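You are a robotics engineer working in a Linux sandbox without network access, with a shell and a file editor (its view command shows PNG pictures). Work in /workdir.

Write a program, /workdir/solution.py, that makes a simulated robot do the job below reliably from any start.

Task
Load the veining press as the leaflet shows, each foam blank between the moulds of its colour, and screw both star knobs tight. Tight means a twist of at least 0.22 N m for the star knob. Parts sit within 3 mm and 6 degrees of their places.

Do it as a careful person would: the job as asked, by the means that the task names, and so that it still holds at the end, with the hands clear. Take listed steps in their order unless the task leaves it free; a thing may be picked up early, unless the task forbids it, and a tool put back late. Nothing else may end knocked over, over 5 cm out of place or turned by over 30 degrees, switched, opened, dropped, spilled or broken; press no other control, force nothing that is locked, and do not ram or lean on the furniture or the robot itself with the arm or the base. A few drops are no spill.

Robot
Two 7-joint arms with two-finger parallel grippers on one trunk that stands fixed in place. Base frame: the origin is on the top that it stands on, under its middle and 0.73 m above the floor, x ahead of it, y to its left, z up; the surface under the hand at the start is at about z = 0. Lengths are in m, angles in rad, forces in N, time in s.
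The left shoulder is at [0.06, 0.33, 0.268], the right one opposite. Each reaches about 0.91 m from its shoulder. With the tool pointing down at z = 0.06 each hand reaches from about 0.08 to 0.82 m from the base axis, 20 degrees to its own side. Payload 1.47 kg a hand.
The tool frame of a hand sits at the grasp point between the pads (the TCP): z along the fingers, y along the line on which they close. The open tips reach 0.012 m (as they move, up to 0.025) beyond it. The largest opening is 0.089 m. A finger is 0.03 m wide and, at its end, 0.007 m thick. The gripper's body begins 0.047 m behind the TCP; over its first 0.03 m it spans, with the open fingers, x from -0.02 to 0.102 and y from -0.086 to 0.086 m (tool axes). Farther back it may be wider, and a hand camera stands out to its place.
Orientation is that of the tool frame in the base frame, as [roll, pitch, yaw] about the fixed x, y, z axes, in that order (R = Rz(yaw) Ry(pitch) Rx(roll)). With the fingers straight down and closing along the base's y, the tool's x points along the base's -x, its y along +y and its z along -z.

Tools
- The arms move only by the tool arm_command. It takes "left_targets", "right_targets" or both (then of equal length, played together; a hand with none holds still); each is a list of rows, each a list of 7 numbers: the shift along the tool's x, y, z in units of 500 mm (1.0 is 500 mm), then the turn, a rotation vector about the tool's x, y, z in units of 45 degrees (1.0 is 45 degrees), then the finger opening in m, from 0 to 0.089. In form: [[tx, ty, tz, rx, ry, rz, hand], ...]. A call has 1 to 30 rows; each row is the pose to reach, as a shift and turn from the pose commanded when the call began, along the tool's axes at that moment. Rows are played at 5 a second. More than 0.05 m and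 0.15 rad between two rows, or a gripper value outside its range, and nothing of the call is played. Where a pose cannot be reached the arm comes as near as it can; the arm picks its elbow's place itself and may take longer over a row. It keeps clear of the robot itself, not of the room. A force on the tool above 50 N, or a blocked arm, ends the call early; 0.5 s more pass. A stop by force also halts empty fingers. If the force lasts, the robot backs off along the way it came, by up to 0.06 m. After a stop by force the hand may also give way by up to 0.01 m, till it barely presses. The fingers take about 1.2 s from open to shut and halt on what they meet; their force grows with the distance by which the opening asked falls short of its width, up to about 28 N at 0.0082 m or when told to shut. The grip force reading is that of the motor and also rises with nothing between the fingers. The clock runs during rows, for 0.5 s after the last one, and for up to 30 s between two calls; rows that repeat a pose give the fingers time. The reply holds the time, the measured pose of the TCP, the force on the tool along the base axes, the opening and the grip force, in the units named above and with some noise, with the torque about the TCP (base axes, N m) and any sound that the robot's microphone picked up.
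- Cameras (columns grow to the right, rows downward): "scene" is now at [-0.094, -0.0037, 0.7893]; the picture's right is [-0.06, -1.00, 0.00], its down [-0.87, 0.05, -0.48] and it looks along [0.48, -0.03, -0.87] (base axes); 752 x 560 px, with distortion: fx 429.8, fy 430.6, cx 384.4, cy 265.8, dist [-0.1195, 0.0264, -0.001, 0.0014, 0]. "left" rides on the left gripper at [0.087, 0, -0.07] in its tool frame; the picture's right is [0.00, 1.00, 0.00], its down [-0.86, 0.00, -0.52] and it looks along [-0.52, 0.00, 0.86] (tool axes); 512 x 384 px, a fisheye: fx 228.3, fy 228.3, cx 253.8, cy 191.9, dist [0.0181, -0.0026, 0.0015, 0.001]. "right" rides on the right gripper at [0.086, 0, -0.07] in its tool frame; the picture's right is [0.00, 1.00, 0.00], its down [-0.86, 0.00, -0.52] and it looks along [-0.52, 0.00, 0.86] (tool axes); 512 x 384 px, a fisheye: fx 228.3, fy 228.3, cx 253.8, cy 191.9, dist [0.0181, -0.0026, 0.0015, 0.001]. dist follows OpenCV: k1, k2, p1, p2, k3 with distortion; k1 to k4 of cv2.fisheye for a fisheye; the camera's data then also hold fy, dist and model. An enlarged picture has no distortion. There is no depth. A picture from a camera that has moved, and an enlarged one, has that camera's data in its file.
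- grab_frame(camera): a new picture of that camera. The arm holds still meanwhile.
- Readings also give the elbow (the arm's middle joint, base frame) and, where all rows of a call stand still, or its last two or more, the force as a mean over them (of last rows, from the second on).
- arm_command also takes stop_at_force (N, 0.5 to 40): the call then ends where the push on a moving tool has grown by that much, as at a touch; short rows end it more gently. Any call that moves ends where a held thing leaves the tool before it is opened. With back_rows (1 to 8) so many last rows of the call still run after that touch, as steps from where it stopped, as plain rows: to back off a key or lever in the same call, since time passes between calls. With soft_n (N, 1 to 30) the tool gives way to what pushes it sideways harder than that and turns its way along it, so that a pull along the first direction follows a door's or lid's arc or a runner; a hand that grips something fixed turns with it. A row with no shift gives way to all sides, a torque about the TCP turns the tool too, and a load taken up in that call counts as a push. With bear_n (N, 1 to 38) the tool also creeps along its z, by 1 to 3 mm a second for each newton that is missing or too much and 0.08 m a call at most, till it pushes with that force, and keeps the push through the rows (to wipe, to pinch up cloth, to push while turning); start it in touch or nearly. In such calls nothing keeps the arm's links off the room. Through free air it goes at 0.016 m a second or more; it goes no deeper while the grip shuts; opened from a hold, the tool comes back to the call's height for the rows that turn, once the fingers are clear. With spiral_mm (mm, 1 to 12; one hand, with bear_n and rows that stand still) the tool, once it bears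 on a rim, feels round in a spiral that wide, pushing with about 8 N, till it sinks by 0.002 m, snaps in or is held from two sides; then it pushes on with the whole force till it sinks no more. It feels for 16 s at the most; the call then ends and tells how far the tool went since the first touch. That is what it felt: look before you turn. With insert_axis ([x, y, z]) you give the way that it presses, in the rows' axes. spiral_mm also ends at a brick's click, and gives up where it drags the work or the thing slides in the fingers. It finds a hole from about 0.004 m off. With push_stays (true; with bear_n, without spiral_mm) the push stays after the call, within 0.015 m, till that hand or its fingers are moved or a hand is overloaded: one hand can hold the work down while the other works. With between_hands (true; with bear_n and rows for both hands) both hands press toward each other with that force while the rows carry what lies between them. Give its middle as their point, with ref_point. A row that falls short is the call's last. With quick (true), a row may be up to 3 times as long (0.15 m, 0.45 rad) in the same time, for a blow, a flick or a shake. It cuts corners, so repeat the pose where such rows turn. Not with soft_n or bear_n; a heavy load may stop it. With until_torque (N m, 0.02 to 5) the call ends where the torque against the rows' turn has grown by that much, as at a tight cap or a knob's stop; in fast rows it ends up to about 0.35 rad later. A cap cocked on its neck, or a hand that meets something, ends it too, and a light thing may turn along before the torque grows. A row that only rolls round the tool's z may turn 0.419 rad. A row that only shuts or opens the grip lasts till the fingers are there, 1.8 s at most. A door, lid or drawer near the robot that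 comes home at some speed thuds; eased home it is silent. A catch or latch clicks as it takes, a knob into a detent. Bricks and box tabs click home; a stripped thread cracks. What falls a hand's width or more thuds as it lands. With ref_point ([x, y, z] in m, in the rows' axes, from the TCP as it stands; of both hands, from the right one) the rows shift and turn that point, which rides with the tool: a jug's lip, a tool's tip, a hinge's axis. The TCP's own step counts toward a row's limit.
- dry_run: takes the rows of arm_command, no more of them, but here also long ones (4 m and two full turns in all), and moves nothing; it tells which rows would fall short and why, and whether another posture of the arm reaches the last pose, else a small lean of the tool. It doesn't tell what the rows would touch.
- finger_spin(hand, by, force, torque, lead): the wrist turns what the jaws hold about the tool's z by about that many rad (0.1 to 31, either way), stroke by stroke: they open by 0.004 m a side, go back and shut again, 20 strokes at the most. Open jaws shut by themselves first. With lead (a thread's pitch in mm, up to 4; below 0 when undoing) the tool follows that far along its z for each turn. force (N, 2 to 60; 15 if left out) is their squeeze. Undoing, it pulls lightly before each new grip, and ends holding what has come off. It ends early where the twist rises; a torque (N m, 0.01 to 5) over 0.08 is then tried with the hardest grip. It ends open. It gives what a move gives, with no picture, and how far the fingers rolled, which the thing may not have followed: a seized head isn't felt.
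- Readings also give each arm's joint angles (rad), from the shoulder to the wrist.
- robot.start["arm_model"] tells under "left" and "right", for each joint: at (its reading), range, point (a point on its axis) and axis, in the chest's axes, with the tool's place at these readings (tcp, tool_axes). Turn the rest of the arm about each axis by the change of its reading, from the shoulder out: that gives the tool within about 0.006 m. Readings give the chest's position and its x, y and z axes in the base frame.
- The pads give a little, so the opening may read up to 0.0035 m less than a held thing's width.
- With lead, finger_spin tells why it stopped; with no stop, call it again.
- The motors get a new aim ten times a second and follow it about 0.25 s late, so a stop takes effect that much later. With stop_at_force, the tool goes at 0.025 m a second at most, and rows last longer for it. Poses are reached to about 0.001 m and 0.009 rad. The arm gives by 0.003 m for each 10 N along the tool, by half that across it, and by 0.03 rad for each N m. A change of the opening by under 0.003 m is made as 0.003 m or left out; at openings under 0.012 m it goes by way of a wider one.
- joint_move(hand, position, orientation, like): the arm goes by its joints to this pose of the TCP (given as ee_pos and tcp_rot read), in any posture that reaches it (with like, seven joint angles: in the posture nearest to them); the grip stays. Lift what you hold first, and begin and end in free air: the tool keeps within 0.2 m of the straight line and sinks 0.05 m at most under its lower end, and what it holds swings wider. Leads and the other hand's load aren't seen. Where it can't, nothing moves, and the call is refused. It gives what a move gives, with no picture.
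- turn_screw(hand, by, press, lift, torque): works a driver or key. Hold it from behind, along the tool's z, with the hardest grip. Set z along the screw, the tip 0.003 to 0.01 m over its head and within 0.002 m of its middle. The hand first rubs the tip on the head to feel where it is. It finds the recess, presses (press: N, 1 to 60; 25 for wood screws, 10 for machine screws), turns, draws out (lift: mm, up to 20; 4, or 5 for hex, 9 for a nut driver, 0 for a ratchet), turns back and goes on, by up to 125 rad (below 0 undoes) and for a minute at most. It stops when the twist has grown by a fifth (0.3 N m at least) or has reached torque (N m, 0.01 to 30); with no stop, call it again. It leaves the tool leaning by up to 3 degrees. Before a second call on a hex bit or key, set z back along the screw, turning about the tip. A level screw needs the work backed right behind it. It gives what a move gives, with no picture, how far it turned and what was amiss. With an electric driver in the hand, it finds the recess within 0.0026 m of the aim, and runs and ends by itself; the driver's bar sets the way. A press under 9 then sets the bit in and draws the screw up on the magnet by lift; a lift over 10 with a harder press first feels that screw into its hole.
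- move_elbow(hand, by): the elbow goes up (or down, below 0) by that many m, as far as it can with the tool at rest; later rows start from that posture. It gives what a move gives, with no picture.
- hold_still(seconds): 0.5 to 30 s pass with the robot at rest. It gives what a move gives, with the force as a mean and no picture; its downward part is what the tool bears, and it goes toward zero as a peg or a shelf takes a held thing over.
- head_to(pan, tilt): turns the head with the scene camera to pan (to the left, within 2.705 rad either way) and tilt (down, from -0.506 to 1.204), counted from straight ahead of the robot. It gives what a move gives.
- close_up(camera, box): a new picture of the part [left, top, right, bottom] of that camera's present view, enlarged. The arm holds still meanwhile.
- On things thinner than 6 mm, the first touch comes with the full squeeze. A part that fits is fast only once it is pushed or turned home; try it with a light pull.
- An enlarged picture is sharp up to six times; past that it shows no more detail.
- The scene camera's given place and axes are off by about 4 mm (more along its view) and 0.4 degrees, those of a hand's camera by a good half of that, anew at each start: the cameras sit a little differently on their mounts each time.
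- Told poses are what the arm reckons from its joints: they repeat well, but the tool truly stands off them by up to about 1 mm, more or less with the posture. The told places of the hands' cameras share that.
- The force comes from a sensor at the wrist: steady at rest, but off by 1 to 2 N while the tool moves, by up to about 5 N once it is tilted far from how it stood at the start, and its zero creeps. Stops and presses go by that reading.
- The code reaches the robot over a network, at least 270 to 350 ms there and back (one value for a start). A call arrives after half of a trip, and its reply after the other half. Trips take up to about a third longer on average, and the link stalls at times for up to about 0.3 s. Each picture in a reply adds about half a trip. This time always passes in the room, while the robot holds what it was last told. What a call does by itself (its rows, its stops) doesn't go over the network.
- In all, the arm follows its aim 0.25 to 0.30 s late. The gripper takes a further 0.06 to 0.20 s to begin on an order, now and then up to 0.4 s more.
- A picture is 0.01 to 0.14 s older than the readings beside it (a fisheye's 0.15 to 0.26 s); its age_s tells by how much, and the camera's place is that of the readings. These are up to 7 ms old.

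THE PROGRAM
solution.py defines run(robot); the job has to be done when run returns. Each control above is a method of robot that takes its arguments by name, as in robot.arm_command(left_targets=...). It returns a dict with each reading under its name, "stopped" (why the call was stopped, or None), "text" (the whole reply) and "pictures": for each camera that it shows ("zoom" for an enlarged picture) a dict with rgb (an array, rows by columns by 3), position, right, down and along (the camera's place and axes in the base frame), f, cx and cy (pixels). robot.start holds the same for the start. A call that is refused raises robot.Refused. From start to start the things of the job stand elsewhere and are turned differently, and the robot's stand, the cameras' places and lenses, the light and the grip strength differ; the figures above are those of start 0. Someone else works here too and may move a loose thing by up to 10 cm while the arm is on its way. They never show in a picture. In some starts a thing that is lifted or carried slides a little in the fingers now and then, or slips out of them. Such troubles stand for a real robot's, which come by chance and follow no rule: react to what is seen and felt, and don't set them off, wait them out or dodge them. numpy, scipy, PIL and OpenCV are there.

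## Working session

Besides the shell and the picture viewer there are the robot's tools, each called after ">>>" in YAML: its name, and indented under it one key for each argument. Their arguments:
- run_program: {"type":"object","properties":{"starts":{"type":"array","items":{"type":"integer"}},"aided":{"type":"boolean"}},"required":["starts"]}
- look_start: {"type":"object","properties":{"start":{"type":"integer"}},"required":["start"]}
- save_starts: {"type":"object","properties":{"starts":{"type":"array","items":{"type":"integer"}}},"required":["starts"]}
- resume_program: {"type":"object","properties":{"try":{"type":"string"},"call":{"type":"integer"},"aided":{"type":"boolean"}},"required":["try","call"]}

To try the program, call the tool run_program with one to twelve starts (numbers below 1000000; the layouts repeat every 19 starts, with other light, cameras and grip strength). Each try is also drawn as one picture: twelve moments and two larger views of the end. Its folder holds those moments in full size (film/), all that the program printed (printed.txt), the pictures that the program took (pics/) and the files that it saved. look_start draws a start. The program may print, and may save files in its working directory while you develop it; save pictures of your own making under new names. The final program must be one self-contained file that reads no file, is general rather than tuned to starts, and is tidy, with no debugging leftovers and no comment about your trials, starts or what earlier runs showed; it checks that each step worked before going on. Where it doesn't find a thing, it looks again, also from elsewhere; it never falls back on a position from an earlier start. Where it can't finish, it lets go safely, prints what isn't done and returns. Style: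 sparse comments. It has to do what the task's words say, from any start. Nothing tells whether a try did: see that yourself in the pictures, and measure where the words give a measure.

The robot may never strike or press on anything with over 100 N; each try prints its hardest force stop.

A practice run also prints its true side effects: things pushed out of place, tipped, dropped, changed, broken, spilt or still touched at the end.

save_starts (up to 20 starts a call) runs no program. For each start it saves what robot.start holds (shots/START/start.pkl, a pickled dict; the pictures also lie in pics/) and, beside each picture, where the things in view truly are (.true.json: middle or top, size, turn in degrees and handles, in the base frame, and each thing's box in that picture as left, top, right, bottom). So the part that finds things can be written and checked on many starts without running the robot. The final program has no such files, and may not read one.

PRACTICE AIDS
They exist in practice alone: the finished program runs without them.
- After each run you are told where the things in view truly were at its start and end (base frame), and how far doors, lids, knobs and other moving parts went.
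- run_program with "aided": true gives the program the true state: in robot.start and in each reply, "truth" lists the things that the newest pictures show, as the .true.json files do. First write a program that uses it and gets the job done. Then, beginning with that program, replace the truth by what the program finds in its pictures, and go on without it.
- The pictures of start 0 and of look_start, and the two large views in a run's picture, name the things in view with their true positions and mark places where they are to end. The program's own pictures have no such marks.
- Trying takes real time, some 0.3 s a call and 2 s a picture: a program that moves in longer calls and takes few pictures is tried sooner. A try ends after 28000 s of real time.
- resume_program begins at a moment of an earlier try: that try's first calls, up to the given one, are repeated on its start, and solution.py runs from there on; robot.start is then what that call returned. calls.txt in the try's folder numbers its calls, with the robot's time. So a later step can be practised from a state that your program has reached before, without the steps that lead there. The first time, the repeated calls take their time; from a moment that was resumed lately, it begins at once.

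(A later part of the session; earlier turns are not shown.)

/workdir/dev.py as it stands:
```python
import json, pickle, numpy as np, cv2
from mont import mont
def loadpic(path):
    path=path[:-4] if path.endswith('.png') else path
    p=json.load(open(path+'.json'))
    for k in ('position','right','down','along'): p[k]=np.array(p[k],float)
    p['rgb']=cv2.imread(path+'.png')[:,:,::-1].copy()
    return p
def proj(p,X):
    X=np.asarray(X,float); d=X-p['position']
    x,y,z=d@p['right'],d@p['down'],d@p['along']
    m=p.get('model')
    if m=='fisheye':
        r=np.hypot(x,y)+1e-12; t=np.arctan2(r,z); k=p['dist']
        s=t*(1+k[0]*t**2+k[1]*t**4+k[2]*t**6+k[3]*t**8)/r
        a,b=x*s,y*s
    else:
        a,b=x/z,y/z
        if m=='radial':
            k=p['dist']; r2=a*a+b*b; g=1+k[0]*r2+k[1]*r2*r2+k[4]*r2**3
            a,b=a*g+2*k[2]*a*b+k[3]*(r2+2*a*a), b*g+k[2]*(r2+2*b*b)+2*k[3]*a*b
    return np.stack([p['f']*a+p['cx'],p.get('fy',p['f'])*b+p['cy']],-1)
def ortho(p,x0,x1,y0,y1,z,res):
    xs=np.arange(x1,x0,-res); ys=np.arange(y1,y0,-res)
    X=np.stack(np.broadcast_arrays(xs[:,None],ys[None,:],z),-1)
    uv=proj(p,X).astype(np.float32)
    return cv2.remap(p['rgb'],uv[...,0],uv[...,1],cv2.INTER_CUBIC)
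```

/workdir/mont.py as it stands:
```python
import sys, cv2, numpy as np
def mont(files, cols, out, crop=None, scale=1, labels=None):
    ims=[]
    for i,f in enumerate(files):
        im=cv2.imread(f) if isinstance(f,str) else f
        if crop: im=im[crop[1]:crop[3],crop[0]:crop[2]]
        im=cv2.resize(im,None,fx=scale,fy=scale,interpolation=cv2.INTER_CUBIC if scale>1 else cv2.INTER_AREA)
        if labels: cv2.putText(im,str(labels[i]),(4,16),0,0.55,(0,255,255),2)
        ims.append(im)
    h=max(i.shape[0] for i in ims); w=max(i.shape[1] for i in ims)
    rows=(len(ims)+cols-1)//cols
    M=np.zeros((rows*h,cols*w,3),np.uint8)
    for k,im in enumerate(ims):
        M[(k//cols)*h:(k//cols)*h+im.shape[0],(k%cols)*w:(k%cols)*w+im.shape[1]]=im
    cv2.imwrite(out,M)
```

View /workdir/m1.png

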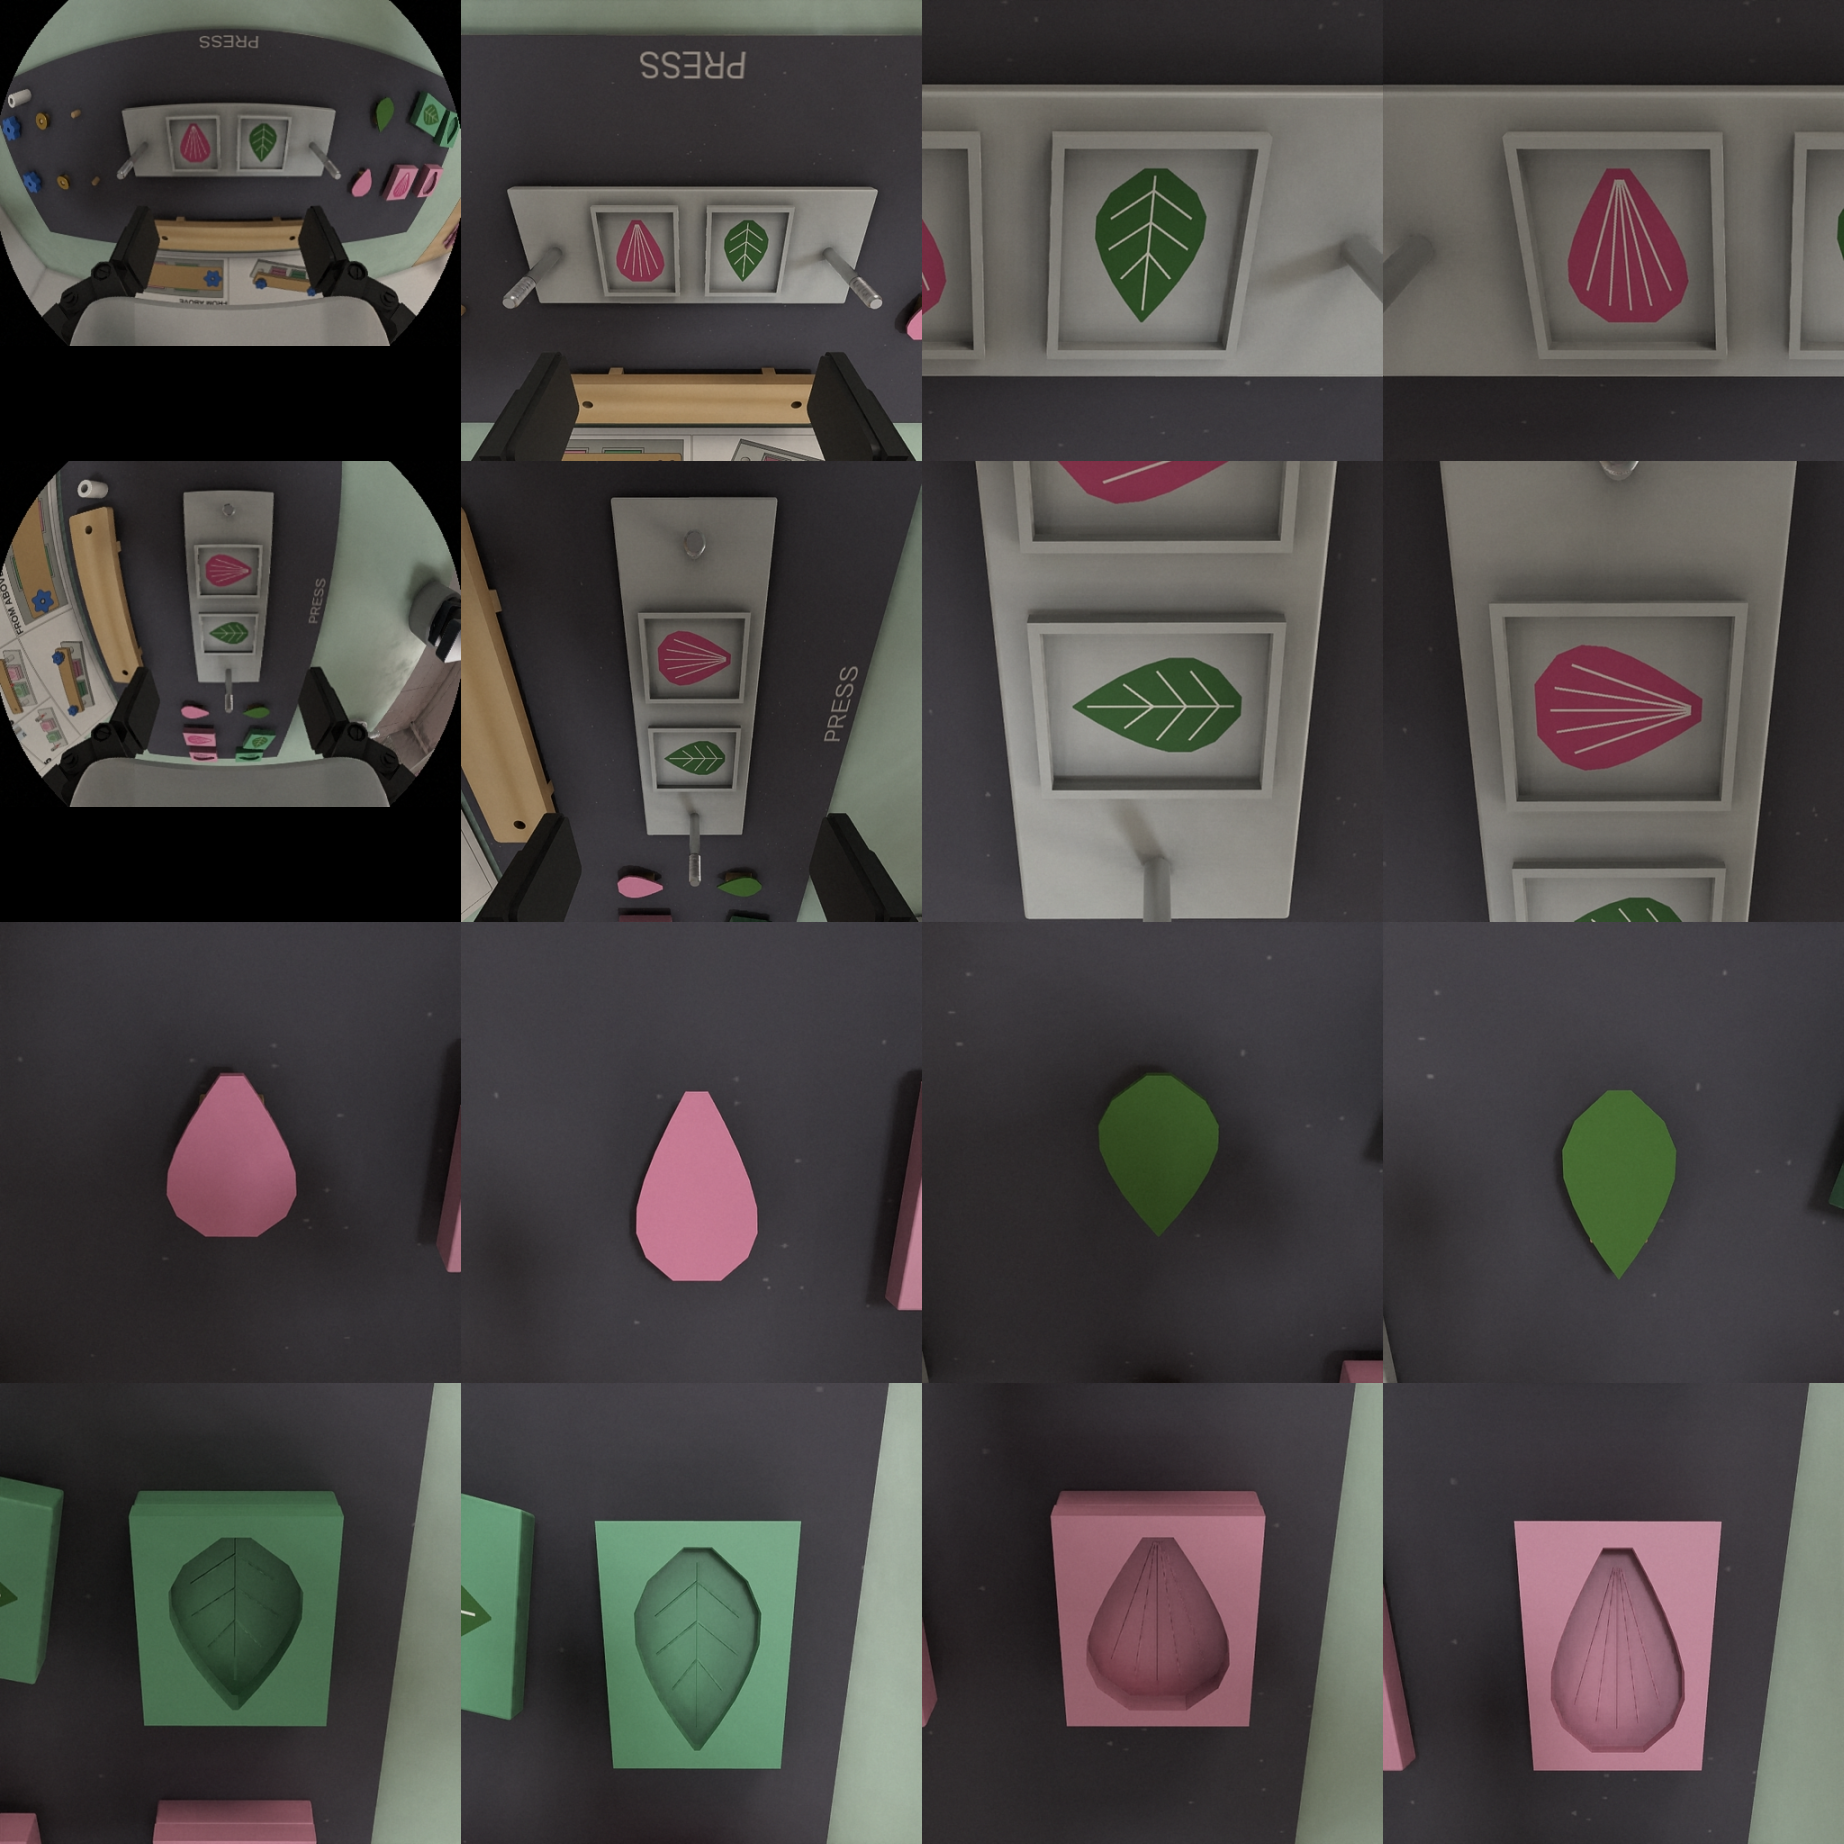

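View /workdir/m2.png

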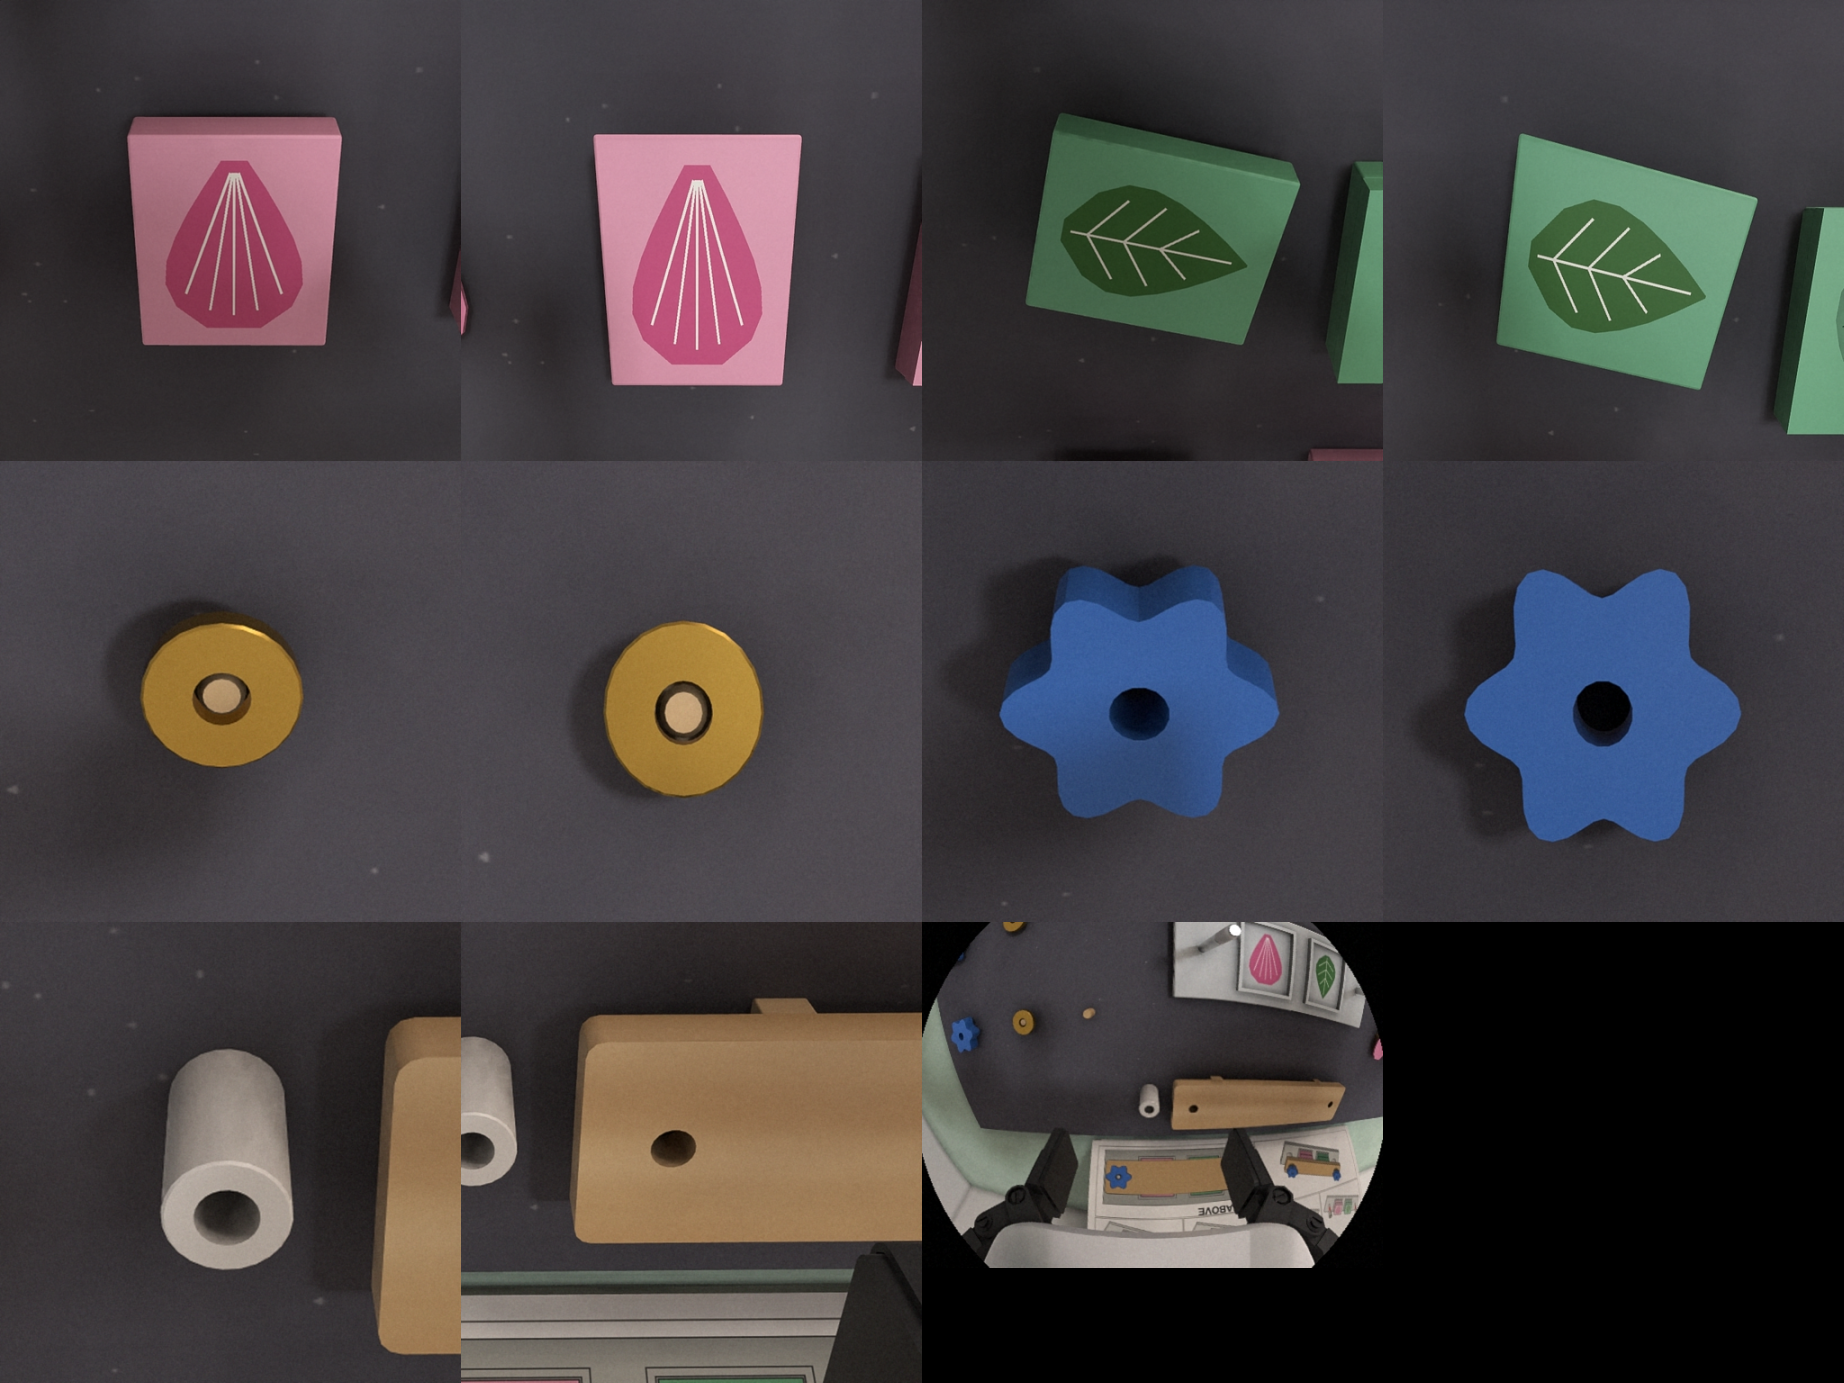

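View /workdir/m3.png

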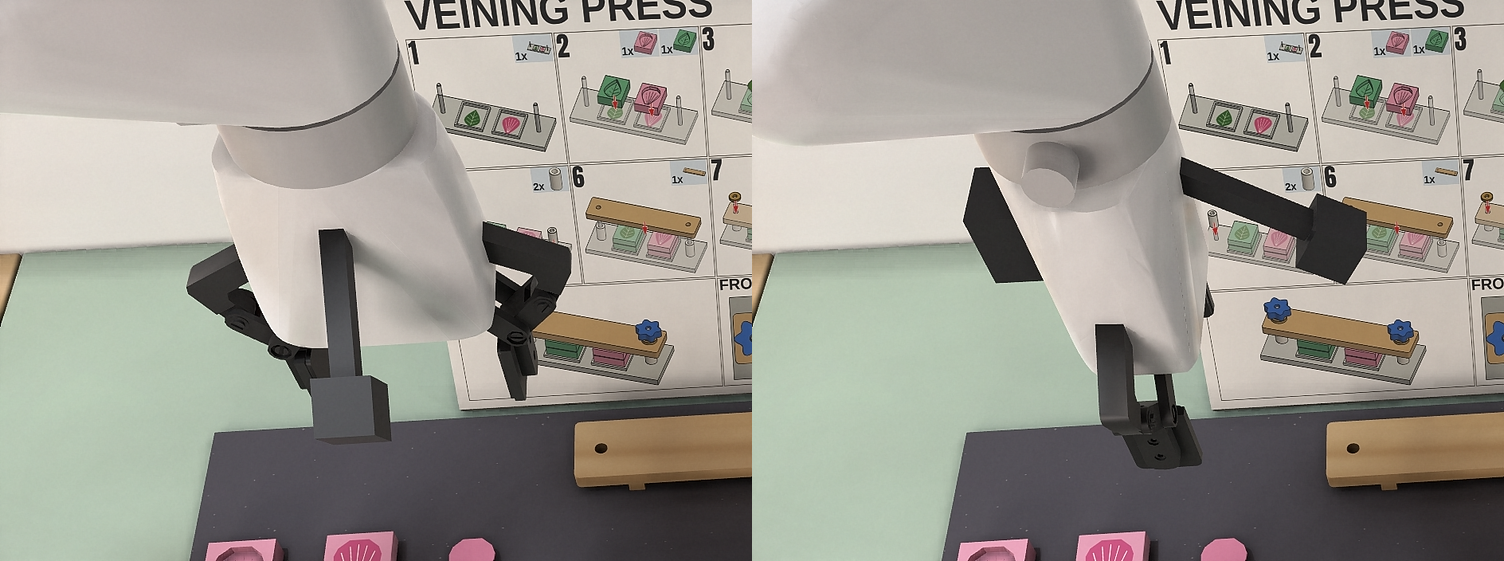

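```bash
cd /workdir; cat > meas.py <<'E'
from dev import *
from scipy.spatial.transform import Rotation as Rot
from scipy.optimize import least_squares
from scipy.ndimage import map_coordinates
def fixed(p,c):
    q=dict(p); A=np.array([p['right'],p['down'],p['along']]).T
    u,_,vt=np.linalg.svd(A); A=u@vt
    q['position']=p['position']+A@c[:3]; A=A@Rot.from_rotvec(c[3:6]).as_matrix()
    q['right'],q['down'],q['along']=A.T; return q
def samples(segs,step=0.002):
    P=[];T=[]
    for a,b,n in segs:
        a=np.array(a,float);b=np.array(b,float)
        for k in range(n): P.append(a+(b-a)*(k+1)/(n+1)); T.append((b-a)/np.linalg.norm(b-a))
    return np.array(P),np.array(T)
def edges(p,P,T,reach):
    if 'img' not in p: p['img']=cv2.GaussianBlur(p['rgb'].astype(np.float32),(0,0),0.8)
    uv=proj(p,P); t=proj(p,P+T*1e-4)-uv; t/=np.linalg.norm(t,axis=1)[:,None]+1e-12; n=t[:,::-1]*[1,-1]
    s=np.arange(-reach-1,reach+1.01,0.5)
    prof=0
    for o in (-2,-1,0,1,2):
        g=(uv[:,None]+n[:,None]*s[None,:,None]+o*t[:,None]).astype(np.float32)
        prof=prof+cv2.remap(p['img'],g[...,0],g[...,1],cv2.INTER_CUBIC,borderMode=cv2.BORDER_REPLICATE)/5
    G=np.linalg.norm(prof[:,2:]-prof[:,:-2],axis=2); s=s[1:-1]
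    pk=(G[:,1:-1]>=G[:,2:])&(G[:,1:-1]>G[:,:-2])
    k=np.argmax(G[:,1:-1]*pk*np.exp(-0.5*(s[1:-1]/reach*1.5)**2),1)+1; i=np.arange(len(k))
    a,b,c=G[i,k-1],G[i,k],G[i,k+1]
    off=s[k]+0.25*(a-c)/np.minimum(a-2*b+c,-1e-6)
    H,W=p['rgb'].shape[:2]
    ok=(b>2.5)&(uv>4).all(1)&(uv<[W-5,H-5]).all(1)&(abs(off)<reach)
    return uv+n*off[:,None],n,ok
def loop(pts,z,n=8): return [((*a,z),(*b,z),n) for a,b in zip(pts,list(pts[1:])+[pts[0]])]
def rect(cx,cy,a,b): return [(cx-a,cy-b),(cx+a,cy-b),(cx+a,cy+b),(cx-a,cy+b)]
def sym(h):
    h=[tuple(v) for v in h]; return h+[(x,-y) for x,y in h[::-1] if abs(y)>1e-9]
def solve(model,x0,views,reaches,free=None):
    x=np.array(x0,float); free=np.arange(len(x)) if free is None else np.array(free)
    for reach in reaches:
        obs=[]
        for i in range(len(views)):
            p,P,T=model(x,i); obs.append(edges(p,P,T,reach))
        def res(y):
            xx=x.copy(); xx[free]=y; out=[]
            for i,(uv,n,ok) in enumerate(obs):
                p,P,T=model(xx,i); out.append((((proj(p,P)-uv)*n).sum(1))[ok])
            return np.concatenate(out)
        r=least_squares(res,x[free],loss='cauchy',f_scale=max(0.3,reach/8),x_scale=1e-3,max_nfev=15); x[free]=r.x
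    print('median |res| px',np.median(abs(r.fun)),'inl',np.mean(abs(r.fun)<0.7))
    return x
def draw(p,P,s=2):
    im=cv2.resize(p['rgb'][:,:,::-1],None,fx=s,fy=s,interpolation=cv2.INTER_CUBIC)
    for u in (proj(p,P)+0.5)*s-0.5:
        if abs(u).max()<5000: cv2.circle(im,tuple(np.round(u*16).astype(int)),16,(0,255,255),-1,cv2.LINE_AA,4)
    return im
def grid(p,c,half,z,res=0.0001,gain=1.3):
    o=ortho(p,c[0]-half[0],c[0]+half[0],c[1]-half[1],c[1]+half[1],z,res)[:,:,::-1]
    o=np.clip(o*gain,0,255).astype(np.uint8).copy()
    for k in range(-20,21):
        v=int(round((half[0]-k*0.01)/res)); u=int(round((half[1]-k*0.01)/res))
        cv2.line(o,(0,v),(12,v),(0,255,255)); cv2.line(o,(u,0),(u,12),(0,255,255))
    return o
E
python3 - <<'E'
from meas import *
d='runs/003_start1/pics/'
V=[loadpic(d+f'{i:03d}_zoom') for i in (4,5,6,10,11,12,16,17,18,22,23,24,28,29,30)]
# plate outline only
def model(x,i):
    p=fixed(V[i],x[:6]); V[i].setdefault('img',cv2.GaussianBlur(p['rgb'].astype(np.float32),(0,0),0.8)); p['img']=V[i]['img']
    segs=loop(rect(0,0,x[10],x[11]),0,30)
    P,T=samples(segs); R=Rot.from_rotvec([0,0,x[9]]).as_matrix()
    return p,P@R.T+x[6:9],T@R.T
x=solve(model,[0]*6+[0.334,0,0.016,0,0.0425,0.1175],V,[16,10,6,3],free=[0,1,2,3,4,5,6,7,9])
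print(np.round(x*1000,2)); np.save('c1.npy',x)
c=x[:6]
mont([grid(fixed(V[k],c),[x[6],x[7]+dy],[0.045,0.04],z) for k,dy,z in ((1,0.035,0.016),(2,-0.035,0.016),(4,0.035,0.016))],3,'m1.png',scale=0.7)
E
```

```text
median |res| px 0.4837785072359931 inl 0.6243032329988851
[ -48.64   22.04    9.76   33.35  333.54 -567.73  334.74    1.02   16.
  655.95   42.5   117.5 ]
```

View /workdir/m1.png

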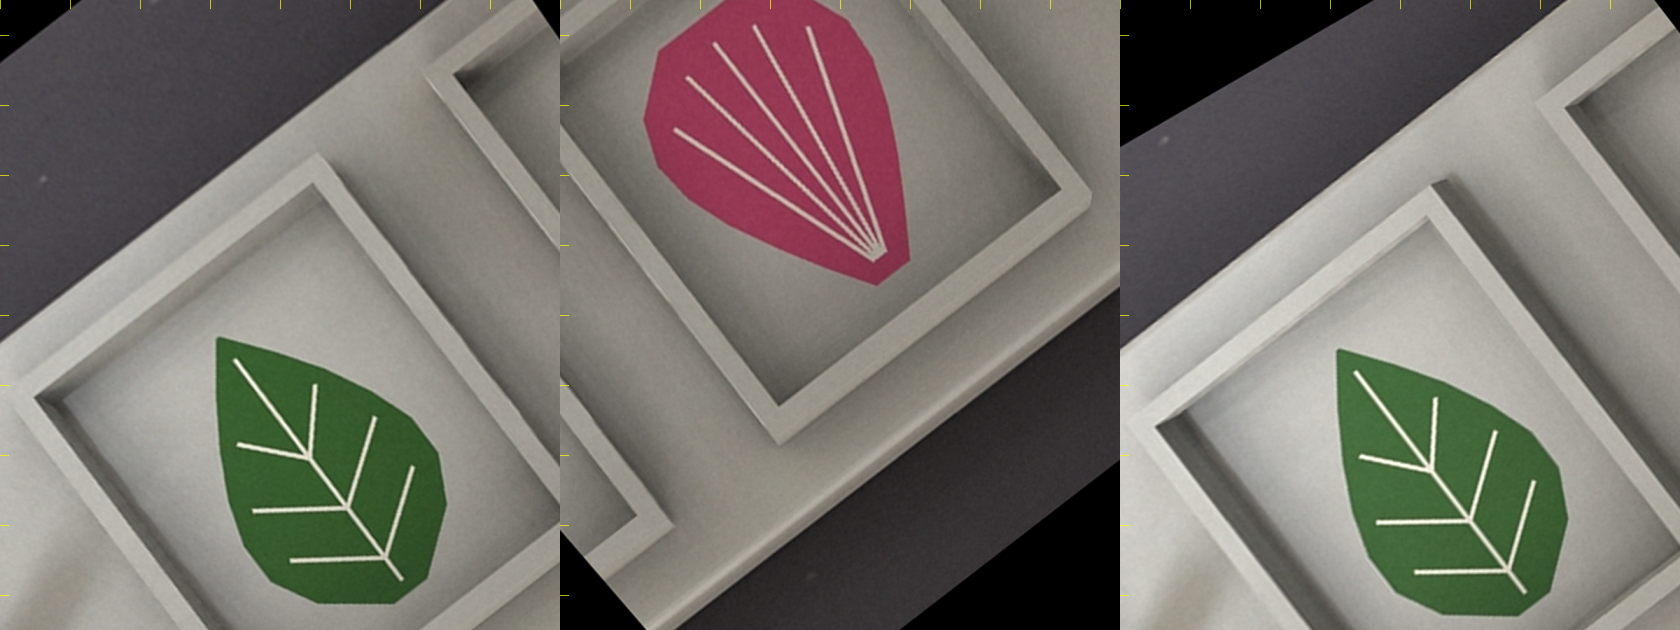

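```bash
cd /workdir; python3 - <<'E'
from meas import *
d='runs/003_start1/pics/'
V=[loadpic(d+f'{i:03d}_zoom') for i in (4,5,6,10,11,12,16,17,18,22,23,24,28,29,30)]
for v in V: v['img']=cv2.GaussianBlur(v['rgb'].astype(np.float32),(0,0),0.8)
def model(x,i):
    p=fixed(V[i],x[:6])
    segs=loop(rect(0,0,x[10],x[11]),0,30)
    P,T=samples(segs); R=Rot.from_rotvec([0,0,x[9]]).as_matrix()
    return p,P@R.T+x[6:9],T@R.T
x=solve(model,[0]*6+[0.334,0,0.016,0,0.0425,0.1175],V,[16,10,6,3],free=[0,1,2,3,4,5,6,7])
print(np.round(x*1000,2)); np.save('c1.npy',x)
c=x[:6]
mont([grid(fixed(V[k],c),[x[6],x[7]+dy],[0.045,0.04],z) for k,dy,z in ((1,0.035,0.016),(2,-0.035,0.016),(4,0.035,0.016))],3,'m1.png',scale=0.8)
E
```

```text
median |res| px 0.5096402758988742 inl 0.5989010989010989
[ -1.27   7.92   0.73  34.72   5.03  -0.37 334.79   1.2   16.     0.
  42.5  117.5 ]
```

View /workdir/m1.png

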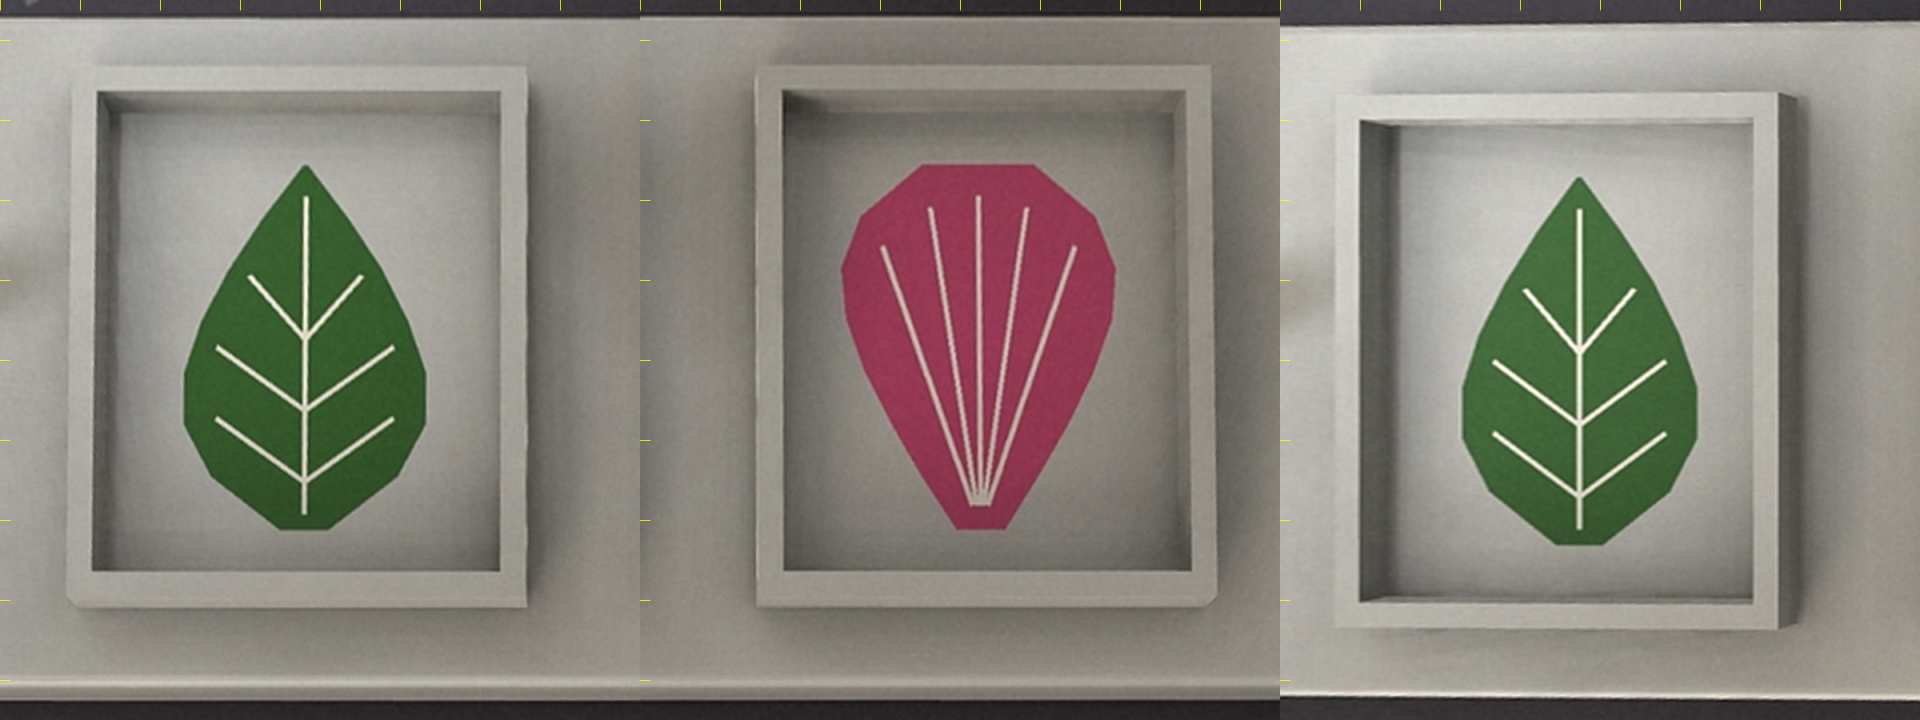

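```bash
cd /workdir; python3 - <<'E'
from meas import *
np.set_printoptions(suppress=True,linewidth=200)
d='runs/003_start1/pics/'
def L(*ids):
    V=[loadpic(d+f'{i:03d}_zoom') for i in ids]
    for v in V: v['img']=cv2.GaussianBlur(v['rgb'].astype(np.float32),(0,0),0.8)
    return V
V=L(4,5,6,10,11,12,16,17,18,22,23,24,28,29,30)
def shape(h,w,cy=0): return [(x,y+cy) for x,y in sym(zip(np.linspace(h,-h,8),w))]
lw=np.array([0.2,5,9.5,13,15,15,11.5,3])*1e-3; pw=np.array([7,14.5,17,16.5,14,10.5,6.7,3])*1e-3
def model(x,i):
    p=fixed(V[i],x[:6])
    segs=loop(shape(x[10],x[12:20],x[11]),0,3)+loop(shape(x[10],x[20:28],-x[11]),0,3)
    P,T=samples(segs); R=Rot.from_rotvec([0,0,x[9]]).as_matrix()
    return p,P@R.T+x[6:9],T@R.T
x0=[0]*6+[0.334,0,0.016,0,0.023,0.033,*lw,*pw]
x=solve(model,x0,V,[16,12,8],free=[0,1,2,3,4,5,6,7])
x=solve(model,x,V,[5,3,2],free=[0,1,2,3,4,5,6,7]+list(range(10,28)))
print(np.round(x*1000,2)); np.save('c1.npy',x)
def model2(y,i):
    p=fixed(V[i],x[:6]); segs=[]
    for s in (1,-1): segs+=loop(rect(0,s*y[5],y[0],y[1]),y[4],8)+loop(rect(0,s*y[5],y[2],y[3]),y[4],8)
    P,T=samples(segs); return p,P+x[6:9],T
y=solve(model2,[0.0295,0.0245,0.0325,0.0275,0.005,0.033],V,[4,3,2]); print('rim',np.round(y*1000,2))
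def model3(y,i):
    p=fixed(V[i],x[:6]); c=p['position']-x[6:9]
    segs=loop(rect(0,0,y[0],y[1]),0,30)
    if abs(c[0])>0.05: segs=[s for s in segs if not (s[0][0]==s[1][0] and s[0][0]*c[0]>0)]
    P,T=samples(segs); return p,P+x[6:9],T
y=solve(model3,[0.0425,0.1175],V,[4,3,2]); print('plate',np.round(y*1000,2))
ims=[]
for i in (0,3):
    a=np.linspace(0,6.28,16); P=np.concatenate([np.stack([0.004*np.cos(a),s*0.095+0.004*np.sin(a),a*0+z],1) for s in (1,-1) for z in (0,0.069)])+x[6:9]
    ims.append(draw(fixed(V[i],x[:6]),P))
mont(ims,2,'m1.png',scale=0.9)
E
```

```text
median |res| px 0.5397113351583991 inl 0.551462621885157
median |res| px 0.20684918530638435 inl 0.8314745972738538
[  0.29   2.58 -26.36   0.55  -1.99  -2.11 334.7   -3.58  16.     0.    25.74  37.03  -1.82   6.51   9.84  16.69  15.82  18.2   11.02   3.11   7.84  16.34  19.13  18.49  15.9   12.25   8.05   3.33]
median |res| px 0.37534400233446463 inl 0.6888273314866112
rim [30.13 23.66 33.13 27.08  5.28 33.02]
median |res| px 0.8310125668150949 inl 0.35909090909090907
plate [ 43.53 116.99]
```

View /workdir/m1.png

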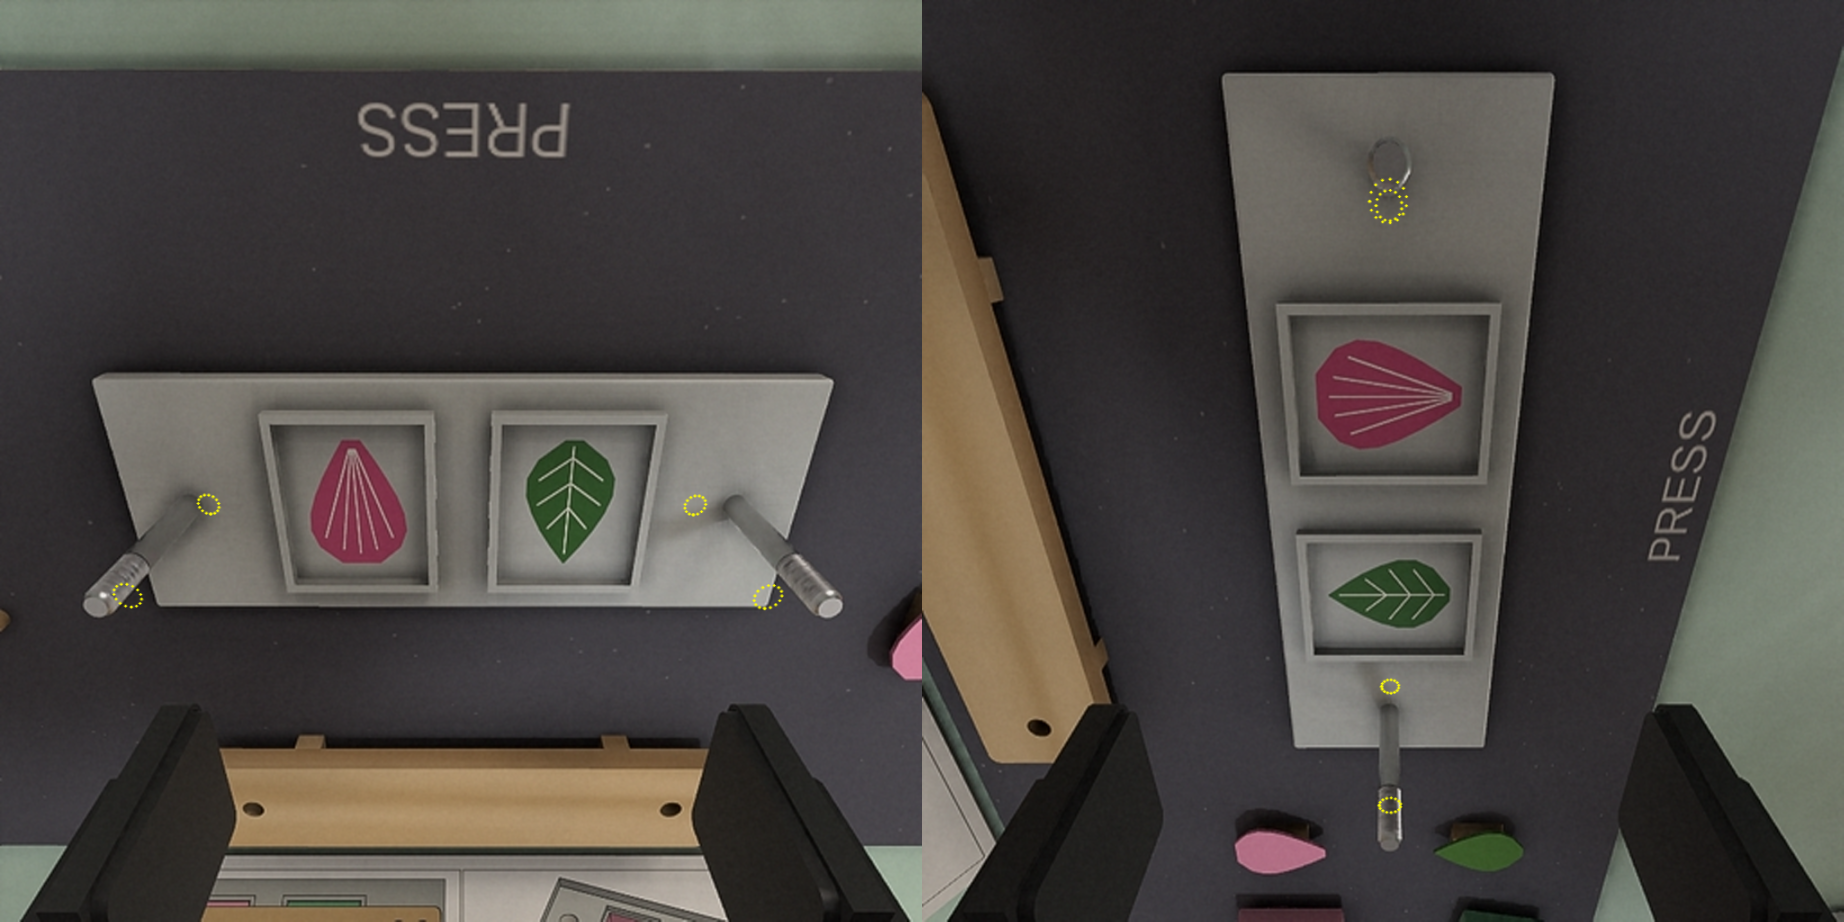

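```bash
cd /workdir; cat > m_base.py <<'E'
from meas import *
np.set_printoptions(suppress=True,linewidth=200)
d='runs/003_start1/pics/'
def L(*ids):
    V=[loadpic(d+f'{i:03d}_zoom') for i in ids]
    for v in V: v['img']=cv2.GaussianBlur(v['rgb'].astype(np.float32),(0,0),0.8)
    return V
def shape(h,w,cy=0): return [(x,y+cy) for x,y in sym(zip(np.linspace(h,-h,8),w))]
lw=np.array([0.2,5,9.5,13,15,15,11.5,3])*1e-3; pw=np.array([7,14.5,17,16.5,14,10.5,6.7,3])*1e-3
if __name__=='__main__':
  V=L(4,5,6,10,11,12,16,17,18,22,23,24,28,29,30)
  def model(x,i):
    p=fixed(V[i],x[:6]); c=V[i]['position']-[0.334,0,0]
    segs=loop(shape(x[10],x[12:20],x[11]),0,3)+loop(shape(x[10],x[20:28],-x[11]),0,3)
    pl=loop(rect(0,0,0.0425,0.1175),-0.0003,20)
    if abs(c[0])>0.05: pl=[s for s in pl if not (s[0][0]==s[1][0] and s[0][0]*c[0]>0)]
    P,T=samples(segs+pl); R=Rot.from_rotvec([0,0,x[9]]).as_matrix()
    return p,P@R.T+x[6:9],T@R.T
  x0=[0]*6+[0.334,0,0.016,0,0.023,0.037,*lw,*pw]
  x=solve(model,x0,V,[16,12,8],free=[0,1,2,3,4,5,6,7])
  x=solve(model,x,V,[5,3,2],free=[0,1,2,3,4,5,6,7]+list(range(10,28)))
  print(np.round(x*1000,2)); np.save('c1.npy',x)
  def model2(y,i):
    p=fixed(V[i],x[:6]); segs=[]
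    for s in (1,-1): segs+=loop(rect(0,s*y[5],y[0],y[1]),y[4],8)+loop(rect(0,s*y[5],y[2],y[3]),y[4],8)
    P,T=samples(segs); return p,P+x[6:9],T
  y=solve(model2,[0.0295,0.0245,0.0325,0.0275,0.005,0.037],V,[4,3,2]); print('rim',np.round(y*1000,2))
  ims=[]
  for i in (0,3):
    a=np.linspace(0,6.28,16); P=np.concatenate([np.stack([0.004*np.cos(a),s*0.095+0.004*np.sin(a),a*0+z],1) for s in (1,-1) for z in (0,0.069)])+x[6:9]
    ims.append(draw(fixed(V[i],x[:6]),np.r_[P,model2(y,i)[1]]))
  mont(ims,2,'m1.png',scale=0.9)
E
python3 m_base.py
```

```text
median |res| px 0.3391498194041313 inl 0.7901701323251418
median |res| px 0.14910846219907592 inl 0.9097791798107255
[ -0.87  -2.37  -1.57  -5.81   3.02  -0.61 334.79   0.8   16.     0.    23.1   37.18   0.23   5.2    9.54  12.85  15.12  15.11  11.56   3.13   7.    14.66  17.18  16.62  14.31  11.05   7.28   3.06]
median |res| px 0.18906390854264638 inl 0.9233355749831876
rim [29.79 24.78 32.86 27.87  4.96 37.16]
```

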